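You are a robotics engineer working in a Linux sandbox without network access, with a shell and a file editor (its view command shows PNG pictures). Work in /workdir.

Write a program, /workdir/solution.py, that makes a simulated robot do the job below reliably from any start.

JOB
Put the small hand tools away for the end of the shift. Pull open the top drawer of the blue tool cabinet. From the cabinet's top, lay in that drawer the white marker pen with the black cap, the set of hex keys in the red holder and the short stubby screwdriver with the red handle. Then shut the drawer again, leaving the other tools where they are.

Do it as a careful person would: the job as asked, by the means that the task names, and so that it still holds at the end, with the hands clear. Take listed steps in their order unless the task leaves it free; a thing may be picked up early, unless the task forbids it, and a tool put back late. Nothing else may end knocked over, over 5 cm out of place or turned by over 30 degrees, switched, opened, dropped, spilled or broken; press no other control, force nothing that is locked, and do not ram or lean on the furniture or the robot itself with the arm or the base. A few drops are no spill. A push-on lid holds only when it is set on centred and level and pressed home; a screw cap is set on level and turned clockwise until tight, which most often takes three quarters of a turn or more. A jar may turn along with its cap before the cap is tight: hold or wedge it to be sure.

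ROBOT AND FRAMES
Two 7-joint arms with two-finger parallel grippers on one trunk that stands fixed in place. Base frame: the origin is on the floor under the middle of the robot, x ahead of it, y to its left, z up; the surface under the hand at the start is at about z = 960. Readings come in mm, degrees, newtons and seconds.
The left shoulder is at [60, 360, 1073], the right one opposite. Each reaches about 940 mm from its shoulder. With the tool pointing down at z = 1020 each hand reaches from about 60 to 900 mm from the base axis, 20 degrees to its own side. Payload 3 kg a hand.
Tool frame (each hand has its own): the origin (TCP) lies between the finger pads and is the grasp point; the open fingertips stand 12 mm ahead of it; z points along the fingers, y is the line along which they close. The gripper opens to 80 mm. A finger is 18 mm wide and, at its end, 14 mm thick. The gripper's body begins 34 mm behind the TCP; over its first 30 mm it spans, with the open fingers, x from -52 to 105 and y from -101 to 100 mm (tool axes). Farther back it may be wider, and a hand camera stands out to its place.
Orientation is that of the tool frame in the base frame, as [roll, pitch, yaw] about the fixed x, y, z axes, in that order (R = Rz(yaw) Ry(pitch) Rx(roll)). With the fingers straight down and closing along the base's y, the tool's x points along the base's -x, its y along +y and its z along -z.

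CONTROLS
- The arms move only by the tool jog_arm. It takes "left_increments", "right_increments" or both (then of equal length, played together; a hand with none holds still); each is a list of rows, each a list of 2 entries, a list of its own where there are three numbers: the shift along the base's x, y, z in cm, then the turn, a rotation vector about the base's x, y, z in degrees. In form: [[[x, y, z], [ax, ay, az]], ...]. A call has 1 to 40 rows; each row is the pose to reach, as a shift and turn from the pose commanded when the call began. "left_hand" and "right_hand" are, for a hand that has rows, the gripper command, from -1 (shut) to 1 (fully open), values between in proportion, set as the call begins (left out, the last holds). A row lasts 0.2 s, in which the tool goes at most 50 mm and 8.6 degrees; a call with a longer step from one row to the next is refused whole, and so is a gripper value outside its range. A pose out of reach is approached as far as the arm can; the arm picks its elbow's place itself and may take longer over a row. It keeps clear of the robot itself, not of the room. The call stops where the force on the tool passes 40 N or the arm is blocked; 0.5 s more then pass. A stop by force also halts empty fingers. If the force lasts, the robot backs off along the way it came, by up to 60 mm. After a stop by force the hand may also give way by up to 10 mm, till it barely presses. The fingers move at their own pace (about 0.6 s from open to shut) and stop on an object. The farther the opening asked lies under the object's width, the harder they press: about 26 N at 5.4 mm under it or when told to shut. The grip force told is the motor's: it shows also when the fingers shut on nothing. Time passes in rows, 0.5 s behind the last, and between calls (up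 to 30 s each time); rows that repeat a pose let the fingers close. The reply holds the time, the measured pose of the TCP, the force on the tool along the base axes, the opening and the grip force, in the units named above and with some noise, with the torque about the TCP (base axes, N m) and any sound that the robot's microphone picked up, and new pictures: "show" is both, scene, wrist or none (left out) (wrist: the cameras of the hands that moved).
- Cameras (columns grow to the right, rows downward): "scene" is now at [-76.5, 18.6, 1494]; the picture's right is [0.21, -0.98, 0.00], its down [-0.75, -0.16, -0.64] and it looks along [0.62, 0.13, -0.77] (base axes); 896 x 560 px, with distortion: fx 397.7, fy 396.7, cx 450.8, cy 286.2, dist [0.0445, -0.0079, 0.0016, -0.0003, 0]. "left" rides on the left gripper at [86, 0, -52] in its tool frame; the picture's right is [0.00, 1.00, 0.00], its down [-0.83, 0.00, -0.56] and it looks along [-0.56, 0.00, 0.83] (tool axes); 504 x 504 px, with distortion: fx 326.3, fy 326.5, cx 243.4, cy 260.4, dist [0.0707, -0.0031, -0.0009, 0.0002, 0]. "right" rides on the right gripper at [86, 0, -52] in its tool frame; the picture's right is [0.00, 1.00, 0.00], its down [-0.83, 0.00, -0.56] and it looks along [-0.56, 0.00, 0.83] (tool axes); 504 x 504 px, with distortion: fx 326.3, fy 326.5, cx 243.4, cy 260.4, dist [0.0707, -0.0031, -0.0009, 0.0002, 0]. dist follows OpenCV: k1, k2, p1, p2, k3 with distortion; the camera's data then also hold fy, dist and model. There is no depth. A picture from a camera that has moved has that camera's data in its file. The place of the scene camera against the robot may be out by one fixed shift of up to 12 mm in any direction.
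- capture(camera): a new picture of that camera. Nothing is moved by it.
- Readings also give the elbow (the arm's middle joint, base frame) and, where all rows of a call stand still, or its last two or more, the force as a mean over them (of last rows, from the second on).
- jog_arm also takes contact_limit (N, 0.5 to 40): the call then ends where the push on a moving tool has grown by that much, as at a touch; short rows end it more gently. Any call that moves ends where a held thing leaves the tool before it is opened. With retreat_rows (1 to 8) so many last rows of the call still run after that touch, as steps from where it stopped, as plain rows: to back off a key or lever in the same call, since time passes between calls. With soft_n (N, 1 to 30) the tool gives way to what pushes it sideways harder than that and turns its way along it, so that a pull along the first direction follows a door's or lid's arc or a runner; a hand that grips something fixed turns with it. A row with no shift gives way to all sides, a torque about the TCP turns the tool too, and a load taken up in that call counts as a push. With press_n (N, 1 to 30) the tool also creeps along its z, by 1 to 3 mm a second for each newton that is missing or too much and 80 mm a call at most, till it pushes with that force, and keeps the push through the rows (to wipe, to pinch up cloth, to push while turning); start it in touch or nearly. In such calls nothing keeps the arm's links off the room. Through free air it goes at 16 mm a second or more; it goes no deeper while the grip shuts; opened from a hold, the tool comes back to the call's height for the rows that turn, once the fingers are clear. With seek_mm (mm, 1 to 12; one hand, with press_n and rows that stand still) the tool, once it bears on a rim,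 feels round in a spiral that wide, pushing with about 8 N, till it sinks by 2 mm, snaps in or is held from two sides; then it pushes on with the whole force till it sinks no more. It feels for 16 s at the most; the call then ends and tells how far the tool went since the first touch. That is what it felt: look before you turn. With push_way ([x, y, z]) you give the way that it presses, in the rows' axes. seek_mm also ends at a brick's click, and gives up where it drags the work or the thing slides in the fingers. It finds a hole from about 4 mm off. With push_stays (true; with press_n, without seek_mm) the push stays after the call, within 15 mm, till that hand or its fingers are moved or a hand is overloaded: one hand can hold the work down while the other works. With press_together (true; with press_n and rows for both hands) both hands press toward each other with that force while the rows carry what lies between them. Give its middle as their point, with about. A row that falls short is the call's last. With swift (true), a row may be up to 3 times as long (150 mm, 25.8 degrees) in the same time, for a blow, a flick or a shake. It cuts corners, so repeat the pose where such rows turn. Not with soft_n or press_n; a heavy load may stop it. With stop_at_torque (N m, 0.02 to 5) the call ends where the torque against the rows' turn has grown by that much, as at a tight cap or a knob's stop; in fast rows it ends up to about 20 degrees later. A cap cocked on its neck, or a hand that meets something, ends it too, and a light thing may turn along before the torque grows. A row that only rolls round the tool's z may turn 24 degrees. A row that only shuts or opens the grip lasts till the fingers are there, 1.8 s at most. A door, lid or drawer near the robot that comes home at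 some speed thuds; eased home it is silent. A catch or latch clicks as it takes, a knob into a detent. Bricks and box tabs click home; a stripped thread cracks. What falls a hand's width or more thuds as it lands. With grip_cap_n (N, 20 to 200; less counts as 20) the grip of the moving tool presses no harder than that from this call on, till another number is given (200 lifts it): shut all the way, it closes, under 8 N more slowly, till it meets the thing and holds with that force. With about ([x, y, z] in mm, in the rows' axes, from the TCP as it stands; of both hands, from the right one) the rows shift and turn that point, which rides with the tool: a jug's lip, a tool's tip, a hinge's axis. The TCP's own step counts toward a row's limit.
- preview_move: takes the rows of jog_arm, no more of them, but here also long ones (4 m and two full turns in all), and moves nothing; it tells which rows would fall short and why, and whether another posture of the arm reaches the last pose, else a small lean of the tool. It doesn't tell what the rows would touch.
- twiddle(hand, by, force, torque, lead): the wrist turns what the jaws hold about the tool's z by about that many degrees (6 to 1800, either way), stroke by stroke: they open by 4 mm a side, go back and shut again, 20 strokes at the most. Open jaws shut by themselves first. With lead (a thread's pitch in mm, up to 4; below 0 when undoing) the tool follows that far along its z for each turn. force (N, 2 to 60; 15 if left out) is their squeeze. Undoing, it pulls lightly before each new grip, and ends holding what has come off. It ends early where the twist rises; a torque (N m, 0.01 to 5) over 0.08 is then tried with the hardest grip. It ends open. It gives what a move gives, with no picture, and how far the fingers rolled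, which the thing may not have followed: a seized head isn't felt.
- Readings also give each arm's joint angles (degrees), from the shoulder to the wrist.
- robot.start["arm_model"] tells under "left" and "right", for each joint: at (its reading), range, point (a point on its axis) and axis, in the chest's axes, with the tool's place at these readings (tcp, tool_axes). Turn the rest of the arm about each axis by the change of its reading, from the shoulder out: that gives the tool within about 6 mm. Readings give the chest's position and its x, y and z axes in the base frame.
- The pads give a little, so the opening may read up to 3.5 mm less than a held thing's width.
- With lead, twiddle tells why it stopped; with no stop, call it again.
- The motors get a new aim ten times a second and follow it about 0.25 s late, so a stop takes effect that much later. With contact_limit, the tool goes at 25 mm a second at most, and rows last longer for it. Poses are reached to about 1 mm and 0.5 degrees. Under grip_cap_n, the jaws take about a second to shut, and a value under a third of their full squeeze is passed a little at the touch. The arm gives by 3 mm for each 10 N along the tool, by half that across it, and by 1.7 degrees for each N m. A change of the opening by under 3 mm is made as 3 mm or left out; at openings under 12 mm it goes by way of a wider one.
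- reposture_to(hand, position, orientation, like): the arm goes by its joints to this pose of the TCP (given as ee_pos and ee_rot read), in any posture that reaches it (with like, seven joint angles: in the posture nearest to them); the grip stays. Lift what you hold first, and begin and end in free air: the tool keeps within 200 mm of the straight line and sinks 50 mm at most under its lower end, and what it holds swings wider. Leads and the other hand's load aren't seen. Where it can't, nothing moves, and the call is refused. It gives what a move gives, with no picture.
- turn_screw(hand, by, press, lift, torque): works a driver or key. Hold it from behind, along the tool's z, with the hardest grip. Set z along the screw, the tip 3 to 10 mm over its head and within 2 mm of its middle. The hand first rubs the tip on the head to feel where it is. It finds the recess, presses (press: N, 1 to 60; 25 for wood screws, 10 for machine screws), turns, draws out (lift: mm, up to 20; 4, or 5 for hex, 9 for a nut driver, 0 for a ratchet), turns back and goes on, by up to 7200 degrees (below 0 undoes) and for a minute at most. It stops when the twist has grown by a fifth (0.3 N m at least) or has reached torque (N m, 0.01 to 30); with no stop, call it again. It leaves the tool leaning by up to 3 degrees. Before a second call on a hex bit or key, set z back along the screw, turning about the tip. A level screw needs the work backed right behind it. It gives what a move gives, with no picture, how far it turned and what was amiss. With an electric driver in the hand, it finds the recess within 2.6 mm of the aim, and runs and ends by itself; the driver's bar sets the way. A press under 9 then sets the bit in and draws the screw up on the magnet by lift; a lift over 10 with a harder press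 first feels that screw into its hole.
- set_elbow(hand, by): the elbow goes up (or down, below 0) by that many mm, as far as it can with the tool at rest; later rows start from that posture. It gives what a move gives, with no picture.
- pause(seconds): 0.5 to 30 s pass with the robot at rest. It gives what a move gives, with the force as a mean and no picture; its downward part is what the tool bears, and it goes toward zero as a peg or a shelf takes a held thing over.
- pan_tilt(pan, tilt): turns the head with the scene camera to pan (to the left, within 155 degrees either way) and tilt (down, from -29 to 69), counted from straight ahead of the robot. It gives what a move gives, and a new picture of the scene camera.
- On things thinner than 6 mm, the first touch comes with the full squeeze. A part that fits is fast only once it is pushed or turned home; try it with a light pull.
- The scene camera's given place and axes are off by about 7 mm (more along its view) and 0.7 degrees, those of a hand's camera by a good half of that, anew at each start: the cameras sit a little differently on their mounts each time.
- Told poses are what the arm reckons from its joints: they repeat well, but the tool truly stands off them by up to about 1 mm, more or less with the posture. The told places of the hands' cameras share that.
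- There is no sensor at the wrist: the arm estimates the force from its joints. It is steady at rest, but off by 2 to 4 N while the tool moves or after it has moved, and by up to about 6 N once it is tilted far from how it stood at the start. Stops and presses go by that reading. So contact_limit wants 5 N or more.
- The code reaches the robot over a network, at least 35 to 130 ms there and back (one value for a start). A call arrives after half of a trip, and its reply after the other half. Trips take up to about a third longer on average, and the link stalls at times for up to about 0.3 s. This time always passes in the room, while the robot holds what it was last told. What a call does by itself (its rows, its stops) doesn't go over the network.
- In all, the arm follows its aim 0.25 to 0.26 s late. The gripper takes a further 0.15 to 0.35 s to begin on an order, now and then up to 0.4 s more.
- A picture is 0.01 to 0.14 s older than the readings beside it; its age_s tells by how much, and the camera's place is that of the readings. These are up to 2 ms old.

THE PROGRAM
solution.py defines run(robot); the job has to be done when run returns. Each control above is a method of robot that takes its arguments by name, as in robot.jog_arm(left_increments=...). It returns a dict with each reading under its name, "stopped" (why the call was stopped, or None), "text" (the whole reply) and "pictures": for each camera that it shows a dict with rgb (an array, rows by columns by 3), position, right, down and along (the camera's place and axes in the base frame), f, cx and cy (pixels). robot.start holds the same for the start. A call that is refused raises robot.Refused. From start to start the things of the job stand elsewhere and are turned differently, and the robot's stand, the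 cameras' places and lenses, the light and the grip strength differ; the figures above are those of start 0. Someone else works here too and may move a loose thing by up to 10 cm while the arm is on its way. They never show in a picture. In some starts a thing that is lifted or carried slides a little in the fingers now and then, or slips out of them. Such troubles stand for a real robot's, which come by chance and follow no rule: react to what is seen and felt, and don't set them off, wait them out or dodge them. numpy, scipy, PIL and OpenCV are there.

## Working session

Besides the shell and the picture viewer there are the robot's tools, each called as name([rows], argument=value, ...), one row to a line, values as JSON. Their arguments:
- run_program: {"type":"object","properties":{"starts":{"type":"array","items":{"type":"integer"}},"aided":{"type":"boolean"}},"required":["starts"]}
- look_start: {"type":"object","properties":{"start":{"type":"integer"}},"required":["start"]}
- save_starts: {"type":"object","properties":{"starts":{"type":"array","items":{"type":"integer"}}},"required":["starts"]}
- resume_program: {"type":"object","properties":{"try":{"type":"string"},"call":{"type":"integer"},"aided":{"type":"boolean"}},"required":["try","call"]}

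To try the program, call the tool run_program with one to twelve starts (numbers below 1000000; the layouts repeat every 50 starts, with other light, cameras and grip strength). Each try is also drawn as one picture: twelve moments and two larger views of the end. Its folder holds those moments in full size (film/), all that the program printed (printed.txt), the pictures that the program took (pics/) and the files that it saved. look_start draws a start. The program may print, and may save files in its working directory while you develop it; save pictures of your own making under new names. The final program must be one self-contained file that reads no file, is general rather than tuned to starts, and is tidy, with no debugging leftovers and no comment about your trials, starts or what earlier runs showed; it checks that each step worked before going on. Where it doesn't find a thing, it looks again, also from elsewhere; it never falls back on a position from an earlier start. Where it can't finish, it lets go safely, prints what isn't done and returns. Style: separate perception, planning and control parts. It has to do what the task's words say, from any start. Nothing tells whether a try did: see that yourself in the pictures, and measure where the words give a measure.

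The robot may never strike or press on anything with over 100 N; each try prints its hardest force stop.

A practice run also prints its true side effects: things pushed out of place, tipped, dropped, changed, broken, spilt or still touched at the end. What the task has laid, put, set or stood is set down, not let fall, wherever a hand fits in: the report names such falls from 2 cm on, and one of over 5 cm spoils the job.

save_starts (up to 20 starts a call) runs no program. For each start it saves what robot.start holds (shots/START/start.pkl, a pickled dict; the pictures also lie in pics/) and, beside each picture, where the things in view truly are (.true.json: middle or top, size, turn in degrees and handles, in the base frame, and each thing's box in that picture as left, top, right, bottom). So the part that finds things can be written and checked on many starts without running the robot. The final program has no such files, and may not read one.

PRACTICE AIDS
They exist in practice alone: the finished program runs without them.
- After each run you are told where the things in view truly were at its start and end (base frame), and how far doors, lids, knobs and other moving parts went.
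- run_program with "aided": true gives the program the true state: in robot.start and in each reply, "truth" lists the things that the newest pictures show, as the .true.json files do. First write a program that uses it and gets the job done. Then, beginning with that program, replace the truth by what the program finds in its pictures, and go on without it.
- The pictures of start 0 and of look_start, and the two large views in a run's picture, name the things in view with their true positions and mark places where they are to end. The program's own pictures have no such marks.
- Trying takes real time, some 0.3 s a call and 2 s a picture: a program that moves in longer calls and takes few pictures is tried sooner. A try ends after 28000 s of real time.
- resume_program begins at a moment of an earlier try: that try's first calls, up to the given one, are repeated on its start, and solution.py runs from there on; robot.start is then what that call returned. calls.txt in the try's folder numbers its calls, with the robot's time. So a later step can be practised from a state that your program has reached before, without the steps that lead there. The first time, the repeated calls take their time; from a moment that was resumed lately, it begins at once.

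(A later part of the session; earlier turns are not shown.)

View /workdir/v/a.png

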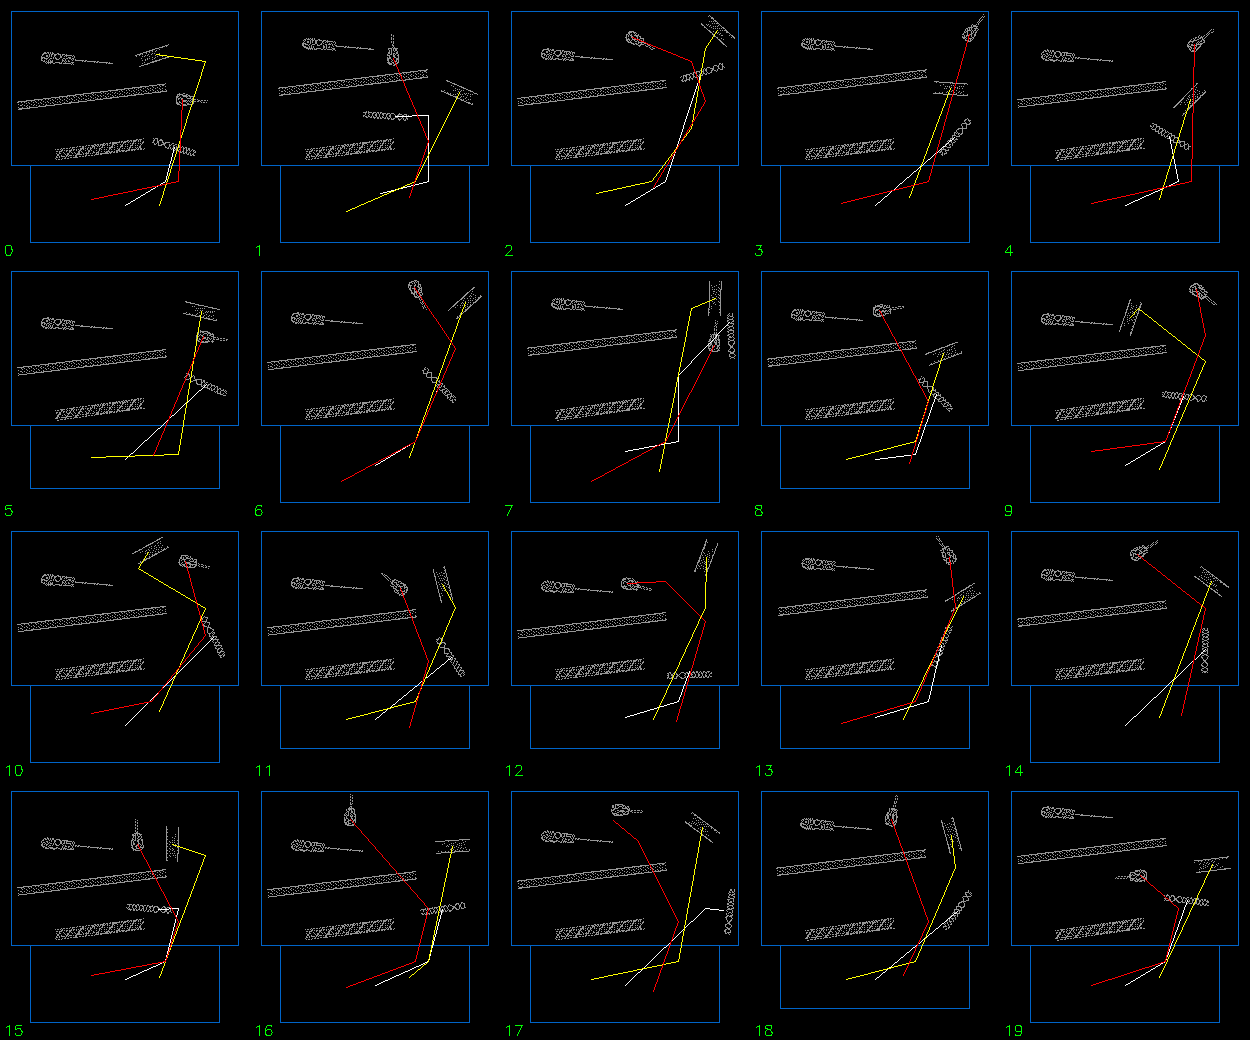

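```bash
cd /workdir && ls && wc -l src/*.py && cat build.sh
```

```text
__pycache__
build.sh
camu.py
crop.py
ds.py
ds.sh
e1.py
e2.py
e3.py
e4.py
ed.py
kin.py
last.py
lg.sh
lib_motion.py
mc.py
mc2.py
mc3.py
mont.py
o1.txt
o2.txt
pics
pics.py
reg.py
regsum.py
rp.py
runs
seq.py
sh1.py
shots
slips.py
sm.py
sm.sh
solution.py
src
src_v1
src_v2
src_v3
start0
t1.py
t10.py
t11.py
t12.py
t13.py
t2.py
t3.py
t4.py
t5.py
t6.py
t7.py
t8.py
t9.py
tab.py
td.py
tg.py
tp.py
tv.py
u1.py
u10.py
u11.py
u2.py
u3.py
u4.py
u5.py
u6.py
u7.py
u8.py
u9.py
v
w1.py
w10.py
w11.py
w12.py
w13.py
w14.py
w2.py
w3.py
w4.py
w5.py
w6.py
w7.py
w8.py
w9.py
x1.py
x2.py
zoom.py
   99 src/dev.py
   52 src/drop.py
   23 src/drop2.py
  314 src/p0.py
  473 src/p1.py
  429 src/p2.py
  171 src/p3.py
  398 src/p4.py
 1959 total
cd /workdir; cat src/p0.py src/p1.py src/p2.py src/p3.py src/p4.py > solution.py
[ "$1" = final ] || cat src/dev.py >> solution.py
python -m py_compile solution.py
```

```bash
cd /workdir && cat src/p0.py src/p1.py
```

```text
"""Put the marker pen, the hex key set and the stubby screwdriver into the top drawer.

The file has five parts: models (what the cabinet, the tools and the gripper are like),
perception (where they are), planning (how to take and lay a tool), control (moving the
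arms) and the job itself. Lengths are in mm, angles in degrees, forces in newtons.
A planar pose is (x, y, yaw).
"""
import contextlib
import copy
import itertools
from dataclasses import dataclass, field, replace

import cv2
import numpy as np
from scipy.sparse.csgraph import dijkstra
from scipy.spatial import cKDTree
from scipy.spatial.transform import Rotation

X, Y, Z = np.eye(3)
TOOL_DOWN = np.diag([-1.0, 1.0, -1.0])  # fingers down, camera towards the robot


def turn(axis, degrees):
    return Rotation.from_rotvec(np.asarray(axis) * degrees, degrees=True).as_matrix()


def wrapped(angle):
    return (angle + 180.0) % 360.0 - 180.0


def placed(points, pose, height=0.0):
    """Points given in the frame of a planar pose, in the base frame."""
    return np.asarray(points, float) @ turn(Z, pose[2]).T + [pose[0], pose[1], height]


def placed_many(points, poses, height=0.0):
    """The same for many poses at once: poses by points by 3."""
    yaw = np.radians(poses[:, 2:3])
    cos, sin = np.cos(yaw).astype(np.float32), np.sin(yaw).astype(np.float32)
    x, y, z = points.T.astype(np.float32)
    out = np.empty((len(poses), len(points), 3), np.float32)
    out[..., 0] = cos * x - sin * y + poses[:, 0:1]
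    out[..., 1] = sin * x + cos * y + poses[:, 1:2]
    out[..., 2] = z + height
    return out


def grid(*axes):
    return np.array(list(itertools.product(*axes)), float)


def spaced(low, high, step):
    return np.linspace(low, high, int(np.ceil((high - low) / step)) + 1)


# ======================================================================================
# Models
# ======================================================================================

# The cabinet's frame lies in the middle of its front face; x points into the cabinet.
MAT_Z = 960.0
RIM_Z = 970.0
RIM_WIDTH = 8.0
TOP_DEPTH = 460.0
TOP_HALF_WIDTH = 340.0
DRAWER_FLOOR_Z = 852.0
DRAWER_EDGE_Z = 930.0
DRAWER_HALF_WIDTH = 283.0  # inside
PANEL_THICKNESS = 18.0
PANEL_HALF_WIDTH = 315.0
PULL_DEPTH = 35.0  # the pull is an angle section: a flat top and a lip turned down
PULL_HEIGHT = 24.0
PULL_MIDDLE_Z = 916.5

# How a patch of surface looks. PLAIN stands for anything but the thing's own colour, and
# GLOSSY for steel and black plastic, which may or may not shine.
RED, BLUE, WHITE, WOOD, KEYS, PLAIN, GLOSSY = range(7)
SAMPLE_STEP = 1.5
ASPECT_CELL = 2.0


def turned(height, look, *profile):
    """Surface samples (point, normal, look) of a round body along x, from (x, radius) pairs."""
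    rows = []
    for (x0, r0), (x1, r1) in zip(profile, profile[1:]):
        slope = np.arctan2(r0 - r1, x1 - x0)
        count = int(np.ceil(np.hypot(x1 - x0, r1 - r0) / SAMPLE_STEP))
        for share in (np.arange(count) + 0.5) / count:
            radius = r0 + share * (r1 - r0)
            around = np.linspace(0, 2 * np.pi, int(2 * np.pi * radius / SAMPLE_STEP) + 3)[1:]
            rows += [[x0 + share * (x1 - x0), radius * np.cos(a), height + radius * np.sin(a),
                      np.sin(slope), np.cos(slope) * np.cos(a), np.cos(slope) * np.sin(a), look]
                     for a in around]
    return np.array(rows)


def face(xs, ys, zs, normal, look):
    """Surface samples of a rectangle; of its three spans one is a single number."""
    axes = [[span] if np.isscalar(span) else
            spaced(span[0] + SAMPLE_STEP / 2, span[1] - SAMPLE_STEP / 2, SAMPLE_STEP)
            for span in (xs, ys, zs)]
    points = grid(*axes)
    return np.c_[points, np.tile([*normal, look], (len(points), 1))]


def bar(xs, ys, zs, look):
    """Top and long sides of a box."""
    return np.vstack([face(xs, ys, zs[1], Z, look), face(xs, ys[0], zs, -Y, look),
                      face(xs, ys[1], zs, Y, look)])


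def nose_down(samples, degrees, pivot):
    """Surface samples tipped forwards about a point."""
    rotation = turn(Y, degrees).T
    return np.c_[(samples[:, :3] - pivot) @ rotation + pivot, samples[:, 3:6] @ rotation, samples[:, 6]]


@dataclass
class Hold:
    """Where a tool is gripped: across its long axis, at a point on that axis."""
    height: float  # of the axis above the support
    width: float
    places: dict  # along the axis, with what speaks against each
    bites: tuple  # how far the pads reach past the axis, the best one first
    loose_bites: tuple  # the same where the fingers only have to push the tool aside
    most_roll: int  # of the hand round the axis
    is_loose: bool = False

    def loosened(self):
        return replace(self, bites=self.loose_bites, is_loose=True)


@dataclass
class Tip:
    """The glossy front part that tells a tool's ends apart, as a stretch of its axis."""
    start: tuple
    end: tuple
    radius: float


class Shape:
    """A tool lying on a level support, along x, with its middle above the origin."""

    def __init__(self, parts, colour, anchor, least_match,
                 clue=None, hold=None, tows=(), pivot=None, tip=None):
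        self.samples = np.vstack(parts)
        self.solid = self.samples[:, :3]
        self.colour = colour  # its main look
        self.clue = colour if clue is None else clue  # the look by which it is searched for
        self.anchor = np.array(anchor, float)  # a point with that look
        self.least_match = least_match
        self.hold = hold
        self.tows = tows  # holds that are good enough to tow it by, but not to carry it
        self.pivot = pivot  # turned end for end about this x, it looks much the same
        self.tip = tip
        self.length = np.ptp(self.solid[:, 0])
        self.outline = self.solid[::7]  # as it lies flat
        self.coloured = self.samples[::7, 6] < PLAIN  # of the outline's points
        self.aspects = {}
        self.flat, self.tilt, self.lift = self, 0, 0.0

    @property
    def is_propped(self):
        return self is not self.flat

    def propped(self, tilt, base):
        """The same tool with its front end raised by an angle and its lowest point at a height."""
        other = copy.copy(self)
        other.tilt, other.pivot = tilt, None if tilt else self.pivot
        other.lift = base - other.posed(self.solid)[:, 2].min()
        other.solid, other.anchor = other.posed(self.solid), other.posed(self.anchor)
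        return other

    def posed(self, points):
        """Points of the flat tool, where they are when it lies this way."""
        return np.asarray(points, float) @ turn(Y, self.tilt) + self.lift * Z

    def aspect(self, sight):
        """Points and looks of what is visible from a direction, in random order.

        Each stands for the same area of the picture. Small things get a plain border, in
        which their colour has to have ended.
        """
        if self.is_propped:
            points, looks = self.flat.aspect(turn(Y, self.tilt) @ sight)
            return self.posed(points), looks
        key = tuple(np.round(8 * sight / np.linalg.norm(sight)).astype(int))
        if key not in self.aspects:
            towards = np.array(key) / np.linalg.norm(key)
            across = np.cross(towards, X if abs(towards[0]) < 0.7 else Y)
            across /= np.linalg.norm(across)
            plane = np.array([across, np.cross(towards, across)])
            front = self.samples[self.samples[:, 3:6] @ towards >= 0]
            front = front[np.argsort(-front[:, :3] @ towards)]
            cells = np.floor(front[:, :3] @ plane.T / ASPECT_CELL).astype(int)
            low = cells.min(axis=0) - 5
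            cells, first = np.unique(cells - low, axis=0, return_index=True)
            points, looks = front[first, :3], front[first, 6]
            middles = (cells + low + 0.5) * ASPECT_CELL
            points = points + (middles - points @ plane.T) @ plane
            if self.length < 150:
                filled = np.zeros(cells.max(axis=0) + 6, np.uint8)
                filled[tuple(cells.T)] = 1
                ring = np.argwhere(cv2.dilate(filled, np.ones((7, 7), np.uint8))
                                   > cv2.dilate(filled, np.ones((3, 3), np.uint8)))
                nearest = np.linalg.norm(ring[:, None] - cells, axis=2).argmin(axis=1)
                border = points[nearest] + (ring - cells[nearest]) * ASPECT_CELL @ plane
                points, looks = np.vstack([points, border]), np.r_[looks, np.full(len(ring), PLAIN)]
            order = np.random.default_rng(0).permutation(np.nonzero(looks != GLOSSY)[0])
            self.aspects[key] = points[order], looks[order].astype(np.intp)
        return self.aspects[key]


MARKER, HEX_SET, STUBBY = "marker pen", "hex key set", "stubby screwdriver"
LEVEL, BRUSH, FLAT_DRIVER = "spirit level", "wire brush", "flat screwdriver"
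WANTED = (MARKER, HEX_SET, STUBBY)
HEX_PLACES = {-2: 0, -11: 0.6, 7: 0.9, -20: 3.5}  # it is heavy, and swings down if held off its middle
HEX_HOLD = Hold(14, 35, HEX_PLACES, (7, 4, 1, -2), (2, -3, -7), 16)
HEX_PLATES = [face((-52.5, 52.5), -17.5, (0, 27), -Y, RED), face((-52.5, 52.5), 17.5, (0, 27), Y, RED),
              face((-52.5, 52.5), (-17.5, -13), 27, Z, RED), face((-52.5, 52.5), (13, 17.5), 27, Z, RED)]

# The ways each thing can lie. Large and distinct things come first: what they explain in
# a picture is not offered to the later ones.
SHAPES = {
    LEVEL: [Shape([bar((-217, -21), (-11, 11), (0, 52), RED),
                   bar((21, 217), (-11, 11), (0, 52), RED),
                   bar((-21, 21), (-11, 11), (0, 50), PLAIN),
                   bar((-225, -217), (-11, 11), (0, 52), PLAIN),
                   bar((217, 225), (-11, 11), (0, 52), PLAIN)],
                  RED, (75, 0, 40), 0.4)],
    BRUSH: [Shape([bar((-133, -15), (-8.5, 8.5), (32, 40), WOOD),
                   bar((-15, 128), (-12.5, 12.5), (31, 40), WOOD),
                   bar((-135, 135), (-15, 15), (20, 30), GLOSSY)],
                  WOOD, (50, 0, 38), 0.35)],
    HEX_SET: [Shape([*HEX_PLATES,  # keys up
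                     face((-41, 31), (-11, -4), 24, Z, KEYS),
                     face((-41, 23), (-4, 1.5), 24, Z, KEYS),
                     face((-41, 11), (1.5, 10), 24, Z, KEYS)],
                    RED, (-10, 0, 24), 0.3, clue=KEYS, pivot=0, hold=HEX_HOLD),
              Shape([*HEX_PLATES,  # keys down
                     face((-26, 26), (-13, 13), 27, Z, RED),
                     face((-52.5, 52.5), -13, (8, 27), Y, RED),
                     face((-52.5, 52.5), 13, (8, 27), -Y, RED)],
                    RED, (0, 0, 27), 0.45, hold=HEX_HOLD),
              Shape([bar((-52.5, 52.5), (-14, 14), (0, 35), RED)],  # on its side
                    RED, (0, 0, 35), 0.45,
                    hold=Hold(17.5, 28, HEX_PLACES, (8, 4, 1, -2), (2, -4, -9), 16))],
    STUBBY: [Shape([nose_down(part, 5, (-27, 0, 16.5)) for part in (
                    turned(16.5, RED, (-47, 0), (-45.5, 9), (-42.5, 14), (-39.5, 16.3)),
                    turned(16.5, PLAIN, (-39.5, 16.5), (-30, 17.5), (-16, 17), (-5, 12.2)),
                    turned(16.5, RED, (-5, 12.2), (3, 13.3), (4.6, 11), (5, 3)),
                    turned(16.5, GLOSSY, (5, 3), (47.5, 3)))],
                   RED, (-1, 0, 21), 0.2,
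                   hold=Hold(16.5, 35, {-27: 0, -32: 0.4, -21: 0.7}, (10, 7.5, 5, 3), (3, -1, -5), 24),
                   tows=(Hold(14.3, 26.5, {0: 0, 4: 0.5}, (7, 4, 2), (), 24),  # by the collar
                         Hold(12, 6, {24: 0, 30: 0.3, 36: 0.8}, (6, 4, 2), (), 16)),  # by the shaft
                   pivot=-21, tip=Tip((10, 0, 13.3), (27, 0, 11.8), 5))],
    FLAT_DRIVER: [Shape([turned(15.5, BLUE, (-109, 0), (-106, 11), (-94, 16.5)),
                         turned(15.5, PLAIN, (-94, 16.5), (-27, 13)),
                         turned(15.5, BLUE, (-27, 13), (-9, 12.5)),
                         turned(15.5, PLAIN, (-9, 3), (107, 3))],
                        BLUE, (-18, 0, 24), 0.3)],
    MARKER: [Shape([turned(9, GLOSSY, (-67.5, 7), (-59, 8)),
                    turned(9, WHITE, (-59, 9), (19, 9)),
                    turned(9, GLOSSY, (19, 9.5), (67.5, 9))],
                   WHITE, (-20, 0, 13), 0.35,
                   hold=Hold(9, 18, {-2: 0, -14: 0.3, 8: 0.6, -28: 1, 30: 1.4, -42: 2},
                             (5.5, 4, 2.5, 1), (0, -3.5), 16),
                   pivot=-20, tip=Tip((34, 0, 9), (62, 0, 9), 13))],
}

# A tool that has slipped from the hand may also lean, stand on end, or lie on the brush or the level.
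PROPS = [(tilt, 0) for tilt in range(-66, 91, 12) if abs(tilt) > 10] + [(0, 40), (0, 52)]
PROPPED = {name: [shape.propped(tilt, base) for shape in SHAPES[name] for tilt, base in PROPS
                  if tilt >= 0 or shape.pivot is not None] for name in WANTED}

# The gripper in the tool frame, as boxes (x span, y span, z span). A finger's y counts
# outwards from its pad.
OPEN_WIDTH = 80.0
FINGERTIP = 12.5
PAD_CORNER = np.array([7.0, 0.0, 11.0])
FINGER_BOXES = [((-9, 9), (0, 14), (4, FINGERTIP)), ((-9, 9), (0, 16), (-9, 4)),
                ((-10.5, 10.5), (8, 24), (-34, -14))]
HAND_BOXES = [((-19, 20), (-95, 95), (-100, -34)), ((-19, 20), (-103, 103), (-100, -44)),
              ((-52, -22), (-18, 18), (-88, -43)),  # housing opposite the camera
              ((75, 102), (-15, 15), (-88, -47)), ((95, 111), (-15, 15), (-80, -62)),  # camera
              ((-46, 46), (-25, 25), (-200, -103)), ((-33, 33), (-95, 46), (-150, -103))]
# Where a finger's dark pad borders on its light body: two ends and the way to the light side.
PAD_EDGES = [((9.4, 8.7, 9.6), (9.4, 8.9, -5.0), Y), ((9.4, 7.8, -5.3), (-8.6, 7.8, -4.8), Y),
             ((-8.6, 7.8, -4.8), (-8.6, 0.0, -4.8), -X)]
WRIST_BEHIND = 207.0  # the wrist's centre from the TCP, along and across the tool
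WRIST_ASIDE = 88.0


def box_skin(boxes, step):
    """Points on the faces of boxes."""
    skins = []
    for box in boxes:
        points = grid(*(spaced(low, high, step) for low, high in box))
        skins.append(points[np.isclose(points[:, :, None], box).any(axis=(1, 2))])
    return np.vstack(skins)


def both_fingers(finger, opening):
    one = finger + [0, opening / 2, 0]
    return np.vstack([one, one * [1, -1, 1]])


FINGER_SKIN = box_skin(FINGER_BOXES, 6)
HAND_SKIN = box_skin(HAND_BOXES, 14)
HAND_CORNERS = np.vstack([box_skin(HAND_BOXES, 1000),
                          both_fingers(box_skin(FINGER_BOXES, 1000), OPEN_WIDTH)])


# ======================================================================================
# Perception
# ======================================================================================

def ramp(values, low, high):
    return np.clip((values - low) / (high - low), 0.0, 1.0)


class View:
    """A picture with its camera, and the parts of it that are hidden or explained."""

    def __init__(self, picture, correction=0.0):
        self.position = (np.asarray(picture["position"]) + correction).astype(np.float32)
< truncated lines 328-490 >
...view.sample(view.blueness, placed_many(edge + band * outward, poses))
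        mat, mat_seen = view.sample(view.blueness, placed_many(edge - band * outward, poses))
        contrast += ((rim - mat) * (rim_seen & mat_seen)).mean(axis=1)
    return contrast / len(bands)


def refine_cabinet(views, guess):
    """The cabinet's pose from views of its whole top and a rough guess; or None."""
    poses = guess + grid(np.arange(-48, 49, 4), np.arange(-48, 49, 4), np.arange(-3, 4))
    fits = []
    for view in views:
        pose = climb(lambda near: rim_contrast(view, near, (1, 2.5, 4, 5.5, 7)),
                     poses[rim_contrast(view, poses, (3, 6)).argmax()],
                     ((2, 0.3), (1, 0.15), (0.5, 0.08)))
        if rim_contrast(view, pose[None], (5,))[0] > 0.2:
            fits.append(pose)
    return np.mean(fits, axis=0) if fits else None


def nudge_cabinet(view, cabinet):
    """The cabinet's pose, shifted a little to suit whatever part of the rim a close view shows."""
    shifts = grid(spaced(-7, 7, 0.5), spaced(-7, 7, 0.5), [0])
    scores = rim_contrast(view, cabinet + shifts, (0.7, 1.5, 3)) - 2e-4 * (shifts ** 2).sum(axis=1)
    return cabinet + shifts[scores.argmax()]


def find_cabinet(view):
    """The rough pose of the dark mat in its blue rim, from a distant view; or None."""
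    near_blue = cv2.dilate(view.blueness, np.ones((11, 11), np.uint8))
    dark = (1 - view.blueness) * ramp(view.grey / np.median(view.grey), 2.0, 1.3)
    across, along = np.linspace(-290, 290, 16), np.linspace(50, 400, 8)
    front, behind_front = grid([0], across, [0]), grid([RIM_WIDTH + 8], across, [0])
    sides = grid(along, (-TOP_HALF_WIDTH, TOP_HALF_WIDTH), [0])
    inside = np.vstack([grid((35, 55, 100, 250, 400), across[::2], [0]), sides * [1, 0.91, 1]])
    best, best_score = None, 0.35
    for yaw in np.arange(-12, 12.1, 1.5):
        poses = grid(np.arange(250, 680, 5), np.arange(-360, 361, 10), [yaw])
        scores = 1.0
        for image, points, power in ((view.blueness, front, 1), (dark, behind_front, 1),
                                     (near_blue, sides, 2), (dark, inside, 3)):
            values, seen = view.sample(image, placed_many(points, poses, RIM_Z))
            scores = scores * (values * seen).mean(axis=1) ** power
        if scores.max() > best_score:
            best, best_score = poses[scores > 0.97 * scores.max()].mean(axis=0), scores.max()
    return best


def drawer_opening(view, cabinet):
    """How far the top drawer is out, from where its blue panel meets the pull; or None."""
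    across = np.linspace(-250, 250, 51)
    dull = 1 - view.blueness
    dark = dull * ramp(view.grey, 130, 90)

    def share(image, offsets):
        strip = placed(grid(offsets, across, [0]), cabinet, DRAWER_EDGE_Z)
        values, seen = view.sample(image, strip)
        return values[seen].mean() if seen.mean() > 0.15 else 0.0

    def score(opening):
        inside = share(dark, np.linspace(30 - opening, -30, 6)) if opening > 70 else 0.0
        return inside * min(share(view.blueness, np.array([1, 3, 6, 10]) - opening),
                            share(dull, np.array([-1, -3, -6, -10]) - opening))

    openings = np.arange(70.0, 380.0)
    scores = np.array([score(opening) for opening in openings])
    return float(openings[scores.argmax()]) if scores.max() > 0.5 else None


@dataclass
class Sighting:
    shape: Shape
    pose: np.ndarray
    support: float  # height of what it lies on
    evidence: float = 0.0  # pixels that speak for it, less those that speak against
    match: float = 0.0  # the same as a share of its coloured pixels
    seen: float = 0.0  # share of its coloured parts that the picture shows
    sureness: float = 0.0  # that it points this way and not the other, as log odds

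    @property
    def in_drawer(self):
        return self.support == DRAWER_FLOOR_Z

    @property
    def axis(self):
        return turn(Z, self.pose[2]) @ turn(Y, -self.shape.tilt)[:, 0]

    def points(self, local):
        """Where points of the tool are."""
        return placed(self.shape.posed(local), self.pose, self.support)

    def outline(self):
        return self.points(self.shape.outline)

    def is_near(self, pose):
        return np.linalg.norm(self.pose[:2] - pose[:2]) < 10

    def is_credible(self):
        least_seen = min(0.3, 40 / self.shape.length)
        return self.match >= self.shape.least_match and self.seen >= least_seen and self.evidence > 40

    def is_clear(self):
        return self.seen > 0.7 and self.match > 1.3 * self.shape.least_match


class Finder:
    """Fits the shapes to one picture of one support: the mat, or the drawer's floor."""

    def __init__(self, view, cabinet, support, xs, half_width):
        self.view, self.cabinet, self.support = view, cabinet, support
        self.xs, self.half_width = xs, half_width
        ground = grid(spaced(xs[0] + 8, xs[1] - 8, 8), spaced(8 - half_width, half_width - 8, 8), [5])
        ground = placed(ground, cabinet, support)
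        values, seen = view.sample(view.grey, ground)
        brightness = max(float(np.median(values[seen])), 15.0) if seen.any() else 45.0
        self.looks = view.looks(support, brightness)
        window = np.zeros_like(view.free)
        u, v, ahead = view.pixels(ground)
        if ahead.sum() > 2:
            cv2.fillConvexPoly(window, cv2.convexHull(np.c_[u, v][ahead].astype(np.int32)), 1)
        self.looks[BLUE] *= window  # the cabinet's own blue is no tool's

    def on_support(self, points, slack=0.0):
        local = (points[:, :2] - self.cabinet[:2]) @ turn(Z, self.cabinet[2])[:2, :2]
        return ((local[:, 0] > self.xs[0] - slack) & (local[:, 0] < self.xs[1] + slack)
                & (np.abs(local[:, 1]) < self.half_width + slack))

    def weigh(self, shape, poses, count):
        """For neighbouring poses: the evidence, the coloured pixels seen, and their share."""
        sight = self.view.position - placed([shape.anchor], poses[0], self.support)[0]
        points, looks = shape.aspect(turn(Z, -poses[0, 2]) @ sight)
        coloured = looks[:count] != PLAIN
        there = placed_many(points[:count], poses, self.support)
        pixels = ((ASPECT_CELL * self.view.matrix[0, 0]) ** 2 * max(1, len(points) / count)
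                  / ((there[0] - self.view.position) ** 2).sum(axis=1))
        row, column, seen = self.view.cells(there)
        likeness = self.looks[np.where(coloured, looks[:count], shape.colour), row, column]
        votes = np.where(coloured, 2 * likeness - 1, -likeness)
        shown = seen & coloured
        return (votes * seen) @ pixels, shown @ pixels, shown.sum(axis=1) / max(coloured.sum(), 1)

    def judge(self, shape, pose):
        (evidence,), (shown,), (share,) = self.weigh(shape, pose[None], 2500)
        return Sighting(shape, pose, self.support, evidence, evidence / (shown + 1e-6), share)

    def refine(self, shape, pose, shifts=(5, 2.5, 1.2, 0.6)):
        steps = [(shift, shift * 120 / shape.length) for shift in shifts]
        return self.judge(shape, climb(lambda poses: self.weigh(shape, poses, 1500)[0], pose, steps))

    def guesses(self, shape):
        """The few best poses among those that put the shape's anchor on its clue colour."""
        v, u = np.nonzero((self.looks[shape.clue] > 0.5) & (self.view.free > 0))
        if len(u) < 10:
            return []
        spots = self.view.onto_plane(u, v, self.support + shape.anchor[2])
        cell = 4.0 + shape.length / 80
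        spots = np.unique(np.round(spots[self.on_support(spots), :2] / cell), axis=0) * cell
        spots = spots[::len(spots) // 1200 + 1]
        patches = np.floor(spots / max(80, shape.length)) @ [1, 100]
        best = []
        for patch in np.unique(patches):
            near = spots[patches == patch]
            for yaw in np.arange(0, 360, min(15, 2000 / shape.length)):
                poses = np.c_[near - (turn(Z, yaw) @ shape.anchor)[:2], np.full(len(near), yaw)]
                evidence = self.weigh(shape, poses, 350)[0]
                best.append((evidence.max(), poses[evidence.argmax()]))
        return [pose for evidence, pose in sorted(best, key=lambda b: -b[0])[:8] if evidence > 0]

    def fits(self, shapes, overhang=0.15):
        """The best fit of each shape anywhere on the support, where there is a credible one."""
        for shape in shapes:
            fits = [self.refine(shape, pose) for pose in self.guesses(shape)]
            fits = [fit for fit in fits if fit.is_credible()
                    and self.on_support(fit.outline()[shape.coloured], RIM_WIDTH).mean() > 1 - overhang]
            if fits:
                yield max(fits, key=lambda fit: fit.evidence)

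    def search(self, name):
        return max(self.fits(SHAPES[name]), key=lambda fit: fit.evidence, default=None)

    def follow(self, name, known):
        """Where a thing is now, given where it was: there still, elsewhere, or None."""
        in_view = self.judge(known.shape, known.pose).seen
        fit = self.refine(known.shape, known.pose, (2.5, 1.2, 0.6))
        enough = max(0.75 * known.match, known.shape.least_match) if name in WANTED else 0.0
        if fit.seen < 0.1 and name in WANTED or fit.match < enough:
            found = self.search(name)
            if found and found.evidence > fit.evidence and (in_view > 0.5 or found.is_clear()):
                return self.oriented(found, known)
            if in_view > 0.5 and not fit.is_credible():
                return None
        if fit.seen > 0.8 and fit.is_credible():
            return self.oriented(fit, known)
        return replace(known, seen=fit.seen if fit.is_credible() else 0.0)

    def oriented(self, thing, known=None):
        """The fit, turned end for end if this picture and the earlier ones speak for that."""
        shape, tip = thing.shape, thing.shape.tip
        if shape.pivot is None:
            return thing
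        x, y, _ = placed([[2 * shape.pivot, 0, 0]], thing.pose)[0]
        other = self.refine(shape, np.array([x, y, thing.pose[2] + 180]), (2.5, 1.2, 0.6))
        odds = (3 if tip else 12) * (thing.match - other.match)
        for sign, fit in ((1, thing), (-1, other)) if tip else ():
            streaks = self.view.streaks(*fit.points([tip.start, tip.end]), tip.radius)
            if streaks is not None:
                odds += sign * np.clip(np.log(streaks / 0.01 + 1e-6), -1.2, 1.5)
        if known is not None:
            alike = np.cos(np.radians(thing.pose[2] - known.pose[2]))
            odds += known.sureness * np.sign(alike) * (abs(alike) > 0.8)
        return replace(thing if odds >= 0 else other, sureness=min(abs(odds), 2.2))


def agreed(finders, found):
    """A fit moved to suit all views, and then a little to suit each one's slightly displaced camera."""
    shape = found.shape
    pose = climb(lambda poses: sum(finder.weigh(shape, poses, 1500)[0] for finder in finders),
                 found.pose, [(shift, shift * 120 / shape.length) for shift in (2.5, 1.2)])
    return [finder.refine(shape, pose, (0.6,)) for finder in finders]


@dataclass
class Scene:
    """What is known: the cabinet's pose, how far the drawer is out, and the things by name."""
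    cabinet: np.ndarray
    opening: float = 0.0
    things: dict = field(default_factory=dict)

    def point(self, x, y, z):
        """A point given in the cabinet's frame."""
        return placed([[x, y, z]], self.cabinet)[0]

    def top_finder(self, view):
        return Finder(view, self.cabinet, MAT_Z, (RIM_WIDTH, TOP_DEPTH - RIM_WIDTH),
                      TOP_HALF_WIDTH - RIM_WIDTH)

    def drawer_finder(self, view):
        view.cover(placed(grid(spaced(0, TOP_DEPTH, 20), spaced(-TOP_HALF_WIDTH, TOP_HALF_WIDTH, 20),
                               (DRAWER_EDGE_Z, RIM_Z)), self.cabinet), 2)
        view.cover(placed(grid(np.array([-PULL_DEPTH, PANEL_THICKNESS]) - self.opening,
                               spaced(-PANEL_HALF_WIDTH, PANEL_HALF_WIDTH, 20), [DRAWER_EDGE_Z]),
                          self.cabinet), 2)
        return Finder(view, self.cabinet, DRAWER_FLOOR_Z, (PANEL_THICKNESS - self.opening, 80.0),
                      DRAWER_HALF_WIDTH)

    def survey(self, views, lost=None):
        """Find the things on the top afresh, each where the views together speak for it most.

        A lost tool may also be propped up, or reach out over the rim.
        """
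        finders = [self.top_finder(view) for view in views]
        for name in SHAPES:
            known = self.things.get(name)
            if known is not None and known.in_drawer:
                continue
            ways = (SHAPES[name] + PROPPED[name], 0.6) if name == lost else (SHAPES[name],)
            options = [agreed(finders, found) for finder in finders for found in finder.fits(*ways)]
            best = max(options, default=[], key=lambda fits: self.merit(name, fits))
            fits = [finder.refine(fit.shape, fit.pose, (2.5, 1.2)) for finder, fit in zip(finders, best)]
            found, own = None, {}
            for finder, fit in sorted(zip(finders, fits), key=lambda pair: pair[1].evidence):
                if fit.is_credible():
                    found = own[finder] = finder.oriented(fit, found)
            if self.note(name, found):
                for finder in finders:
                    finder.view.cover(own.get(finder, self.things[name]).outline(), 3)

    def merit(self, name, fits):
        """What speaks for a tool's fits to several views. A leaning or raised tool needs a prop."""
        evidence = sum(fit.evidence for fit in fits) + max(fit.evidence for fit in fits)
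        if not fits[0].shape.is_propped:
            return evidence
        gaps = (cKDTree(thing.outline()).query(fits[0].outline())[0].min()
                for other, thing in self.things.items() if other != name)
        return 0.85 * evidence if fits[0].shape.tilt == 90 or min(gaps, default=np.inf) < 10 else -np.inf

    def note(self, name, found):
        """Record a sighting or its lack. Of the tools that stay, only a clear one counts."""
        if name in WANTED or name not in self.things or found and found.is_clear():
            self.things.pop(name, None)
            if found:
                self.things[name] = found
        return name in self.things

    def update(self, finder):
        """Bring what is known of one support up to date with a view of a part of it."""
        for name in SHAPES:
            known = self.things.get(name)
            if known is None and (name in WANTED or finder.support == MAT_Z):
                found = finder.search(name)
                found = finder.oriented(found) if found and found.seen > 0.5 else None
            elif known is not None and known.support == finder.support:
                found = finder.follow(name, known)
            else:
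                continue
            if self.note(name, found):
                finder.view.cover(self.things[name].outline(), 3)
```

```bash
cd /workdir && sed -n 1,180p src/p1.py
```

```text
# ======================================================================================
# Perception
# ======================================================================================

def ramp(values, low, high):
    return np.clip((values - low) / (high - low), 0.0, 1.0)


class View:
    """A picture with its camera, and the parts of it that are hidden or explained."""

    def __init__(self, picture, correction=0.0):
        self.position = (np.asarray(picture["position"]) + correction).astype(np.float32)
        self.axes = np.array([picture["right"], picture["down"], picture["along"]], np.float32)
        self.matrix = np.array([[picture["f"], 0, picture["cx"]],
                                [0, picture.get("fy", picture["f"]), picture["cy"]], [0, 0, 1]])
        self.distortion = np.array(picture.get("dist", np.zeros(5)), float)
        self.rgb = cv2.GaussianBlur(np.asarray(picture["rgb"], np.float32), (0, 0), 0.7)
        self.grey = self.rgb.mean(axis=2)
        red, _, blue = self.rgb.transpose(2, 0, 1)
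        self.blueness = ramp((blue - red) / (blue + 10), 0.22, 0.45)
        self.free = np.ones(self.grey.shape, np.uint8)

    def pixels(self, points):
        """Columns and rows of points, and whether they lie in front of the lens."""
        local = (points - self.position) @ self.axes.T
        depth = np.maximum(local[..., 2], 1.0)
        x, y = np.clip(local[..., 0] / depth, -2, 2), np.clip(local[..., 1] / depth, -2, 2)
        k1, k2, p1, p2, k3 = self.distortion.tolist()
        (fx, _, cx), (_, fy, cy) = self.matrix[:2].tolist()
        r2 = np.minimum(x * x + y * y, 3.0)
        scale = 1 + r2 * (k1 + r2 * (k2 + r2 * k3))
        u = fx * (x * scale + 2 * p1 * x * y + p2 * (r2 + 2 * x * x)) + cx
        v = fy * (y * scale + 2 * p2 * x * y + p1 * (r2 + 2 * y * y)) + cy
        return u, v, local[..., 2] > 1.0

    def cells(self, points):
        """Rows and columns to index the picture with, and which points can be seen there."""
        u, v, ahead = self.pixels(points)
        rows, columns = self.grey.shape
        inside = ahead & (u >= 0) & (u <= columns - 1) & (v >= 0) & (v <= rows - 1)
        row = np.where(inside, v + 0.5, 0).astype(np.intp)
        column = np.where(inside, u + 0.5, 0).astype(np.intp)
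        return row, column, inside & (self.free[row, column] > 0)

    def sample(self, image, points):
        row, column, seen = self.cells(points)
        return image[row, column], seen

    def onto_plane(self, u, v, height):
        """Where the rays through pixels meet a level plane."""
        pixels = np.c_[u, v].astype(np.float64).reshape(-1, 1, 2)
        flat = cv2.undistortPoints(pixels, self.matrix, self.distortion).reshape(-1, 2)
        rays = np.c_[flat, np.ones(len(flat))] @ self.axes
        rays = rays[rays[:, 2] < -0.1]
        return self.position + rays * ((height - self.position[2]) / rays[:, 2:])

    def cover(self, points, margin):
        """Leave out of later searches what a convex thing hides, with a margin in mm."""
        u, v, ahead = self.pixels(points)
        if ahead.sum() < 3:
            return
        hull = cv2.convexHull(np.c_[u, v][ahead].round().astype(np.int32))
        distance = np.median(np.linalg.norm(points - self.position, axis=1))
        cv2.fillConvexPoly(self.free, hull, 0)
        cv2.polylines(self.free, [hull], True, 0, int(2 * margin * self.matrix[0, 0] / distance) + 1)

    def cover_fingers(self, position, orientation, opening):
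        for box in FINGER_BOXES:
            for finger in np.split(both_fingers(grid(*box), opening), 2):
                self.cover(finger @ orientation.T + position, 6)

    def streaks(self, start, end, radius):
        """How strongly fine streaks run along a line, within a radius of it; None if unseen."""
        across = np.cross(end - start, self.position - start)
        offsets = np.arange(-radius - 5, radius + 5.1, 0.5)
        strip = (np.linspace(start, end, 24)[:, None]
                 + offsets[:, None] * across / np.linalg.norm(across)).astype(np.float32)
        inner = np.abs(offsets) <= radius
        rows = self.cells(strip)[2][:, inner].all(axis=1)
        if rows.sum() < 7:
            return None
        rgb = cv2.remap(self.rgb, *self.pixels(strip)[:2], cv2.INTER_LINEAR)
        shade = np.log(rgb.mean(axis=2) + 8)
        detail = shade - cv2.GaussianBlur(shade, (21, 1), 2.5)
        coloured = (np.ptp(rgb, axis=2) > 0.4 * (rgb.max(axis=2) + 10)).astype(np.uint8)
        coloured = cv2.erode(coloured, np.ones((1, 7), np.uint8))
        detail[cv2.dilate(coloured, np.ones((3, 19), np.uint8)) > 0] = 0
        return np.abs(np.median(detail[rows][:, inner], axis=0)).mean()

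    def looks(self, support, ground):
        """How much each pixel has each look, given the dark support's height and brightness."""
        red, green, blue = self.rgb.transpose(2, 0, 1)
        top, bottom = self.rgb.max(axis=2), self.rgb.min(axis=2)
        warmth = (green - blue) / (red + 10)
        looks = np.zeros((PLAIN, *red.shape), np.float32)
        looks[RED] = ramp((red - green - 0.5 * np.maximum(blue - red, 0)) / (red + 20)
                          - 2.5 * np.maximum(warmth - 0.03, 0), 0.08, 0.24)
        looks[BLUE] = self.blueness * ramp(top / ground, 1.2, 1.8)
        span = int(30 * self.matrix[0, 0] / max(self.position[2] - support, 60)) | 1
        around = cv2.morphologyEx(cv2.blur(bottom, (3, 3)), cv2.MORPH_OPEN,
                                  np.ones((span, span), np.uint8))
        lift = bottom / (np.clip(around, 0.6 * ground, 2.5 * ground) + 3)
        looks[WHITE] = ((0.8 * ramp(lift, 1.15, 1.5) + 0.2 * ramp(lift, 1.7, 2.3))
                        * ramp(bottom / (top + 1), 0.5, 0.65))
        looks[WOOD] = (ramp(warmth, 0.05, 0.13) * ramp((red - green) / (red + 10), 0.0, 0.06)
                       * ramp(red / ground, 1.2, 1.7) * (1 - looks[RED]))
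        leafy = ramp((green - red) / (green + 10), 0.15, 0.3) * ramp(top / ground, 1.1, 1.6)
        looks[KEYS] = np.maximum.reduce([looks[BLUE], looks[WHITE], leafy,
                                         ramp(warmth, 0.2, 0.35) * ramp(top / ground, 1.2, 1.8)])
        return looks


def camera_offset(view, shade, position, orientation):
    """How far a hand's camera sits off its told place (tool axes), judged by the finger pads.

    shade is the log brightness of one or more pictures with the hand open. None if the edges of
    the two pads don't show clearly.
    """
    lines = [np.linspace(start, end, int(1.4 * np.linalg.norm(np.subtract(start, end))))[1:-1]
             for start, end, _ in PAD_EDGES]
    edge = np.vstack(lines)
    to_light = np.repeat([way for _, _, way in PAD_EDGES], [len(line) for line in lines], axis=0)

    def score(shifts, bands):
        contrast = 0.0
        for band in bands:
            (light, light_seen), (dark, dark_seen) = (
                view.sample(shade, both_fingers(edge + way * to_light, OPEN_WIDTH) @ orientation.T
                            + position - shifts[:, None]) for way in (band, -band))
            contrast += np.clip(light - dark, -0.3, 0.5) * (light_seen & dark_seen) / len(bands)
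        worse, better = np.sort(contrast.reshape(len(shifts), 2, -1).mean(axis=2)).T
        return 0.8 * worse + 0.2 * better

    shifts = grid(spaced(-11, 11, 1), spaced(-11, 11, 1), spaced(-16, 16, 2)) @ view.axes
    shift = shifts[score(shifts, (0.6, 1.2)).argmax()]
    for step in (0.6, 0.25):
        shifts = shift + step * grid(range(-3, 4), range(-3, 4), range(-6, 7, 2)) @ view.axes
        scores = score(shifts, (0.3, 0.6))
        shift = shifts[scores > scores.max() - 0.004].mean(axis=0)
    return shift @ orientation if scores.max() > 0.31 else None


def climb(score, pose, steps):
    """Improve a planar pose by pattern search with the given (shift, turn) step sizes."""
    moves = grid((0, -1, 1), (0, -1, 1), (0, -1, 1))
    for shift, swing in steps:
        for _ in range(6):
            poses = pose + moves @ turn(Z, pose[2]).T * [shift, shift, swing]
            best = int(np.argmax(score(poses)))
            pose = poses[best]
            if best == 0:
                break
    return pose


def rim_line(inset):
    """Points round the cabinet's top, that far inside the rim, and their outward normals."""
    front, back = RIM_WIDTH + inset, TOP_DEPTH - RIM_WIDTH - inset
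    side = TOP_HALF_WIDTH - RIM_WIDTH - inset
    across, along = np.linspace(-320, 320, 101), np.linspace(20, TOP_DEPTH - 20, 67)
    edges = [(grid([front], across, [0]), -X), (grid([back], across, [0]), X),
             (grid(along, [-side], [0]), -Y), (grid(along, [side], [0]), Y)]
    return (np.vstack([points for points, _ in edges]),
            np.vstack([np.tile(normal, (len(points), 1)) for points, normal in edges]))


def rim_contrast(view, poses, bands):
    """How well the blue of the rim ends where the mat would begin, from -1 to 1."""
    edge, outward = rim_line(1.2)  # blur lets the blue reach a little over the mat
    camera = turn(Z, -poses[0, 2]) @ (view.position - [*poses[0, :2], 0])
    from_outside = ((camera - edge) * outward).sum(axis=1) > 0
    edge[:, 2] = np.where(from_outside, RIM_Z, MAT_Z - 2)
    contrast = 0.0
    for band in bands:
        rim, rim_seen = view.sample(view.blueness, placed_many(edge + band * outward, poses))
        mat, mat_seen = view.sample(view.blueness, placed_many(edge - band * outward, poses))
        contrast += ((rim - mat) * (rim_seen & mat_seen)).mean(axis=1)
    return contrast / len(bands)
```

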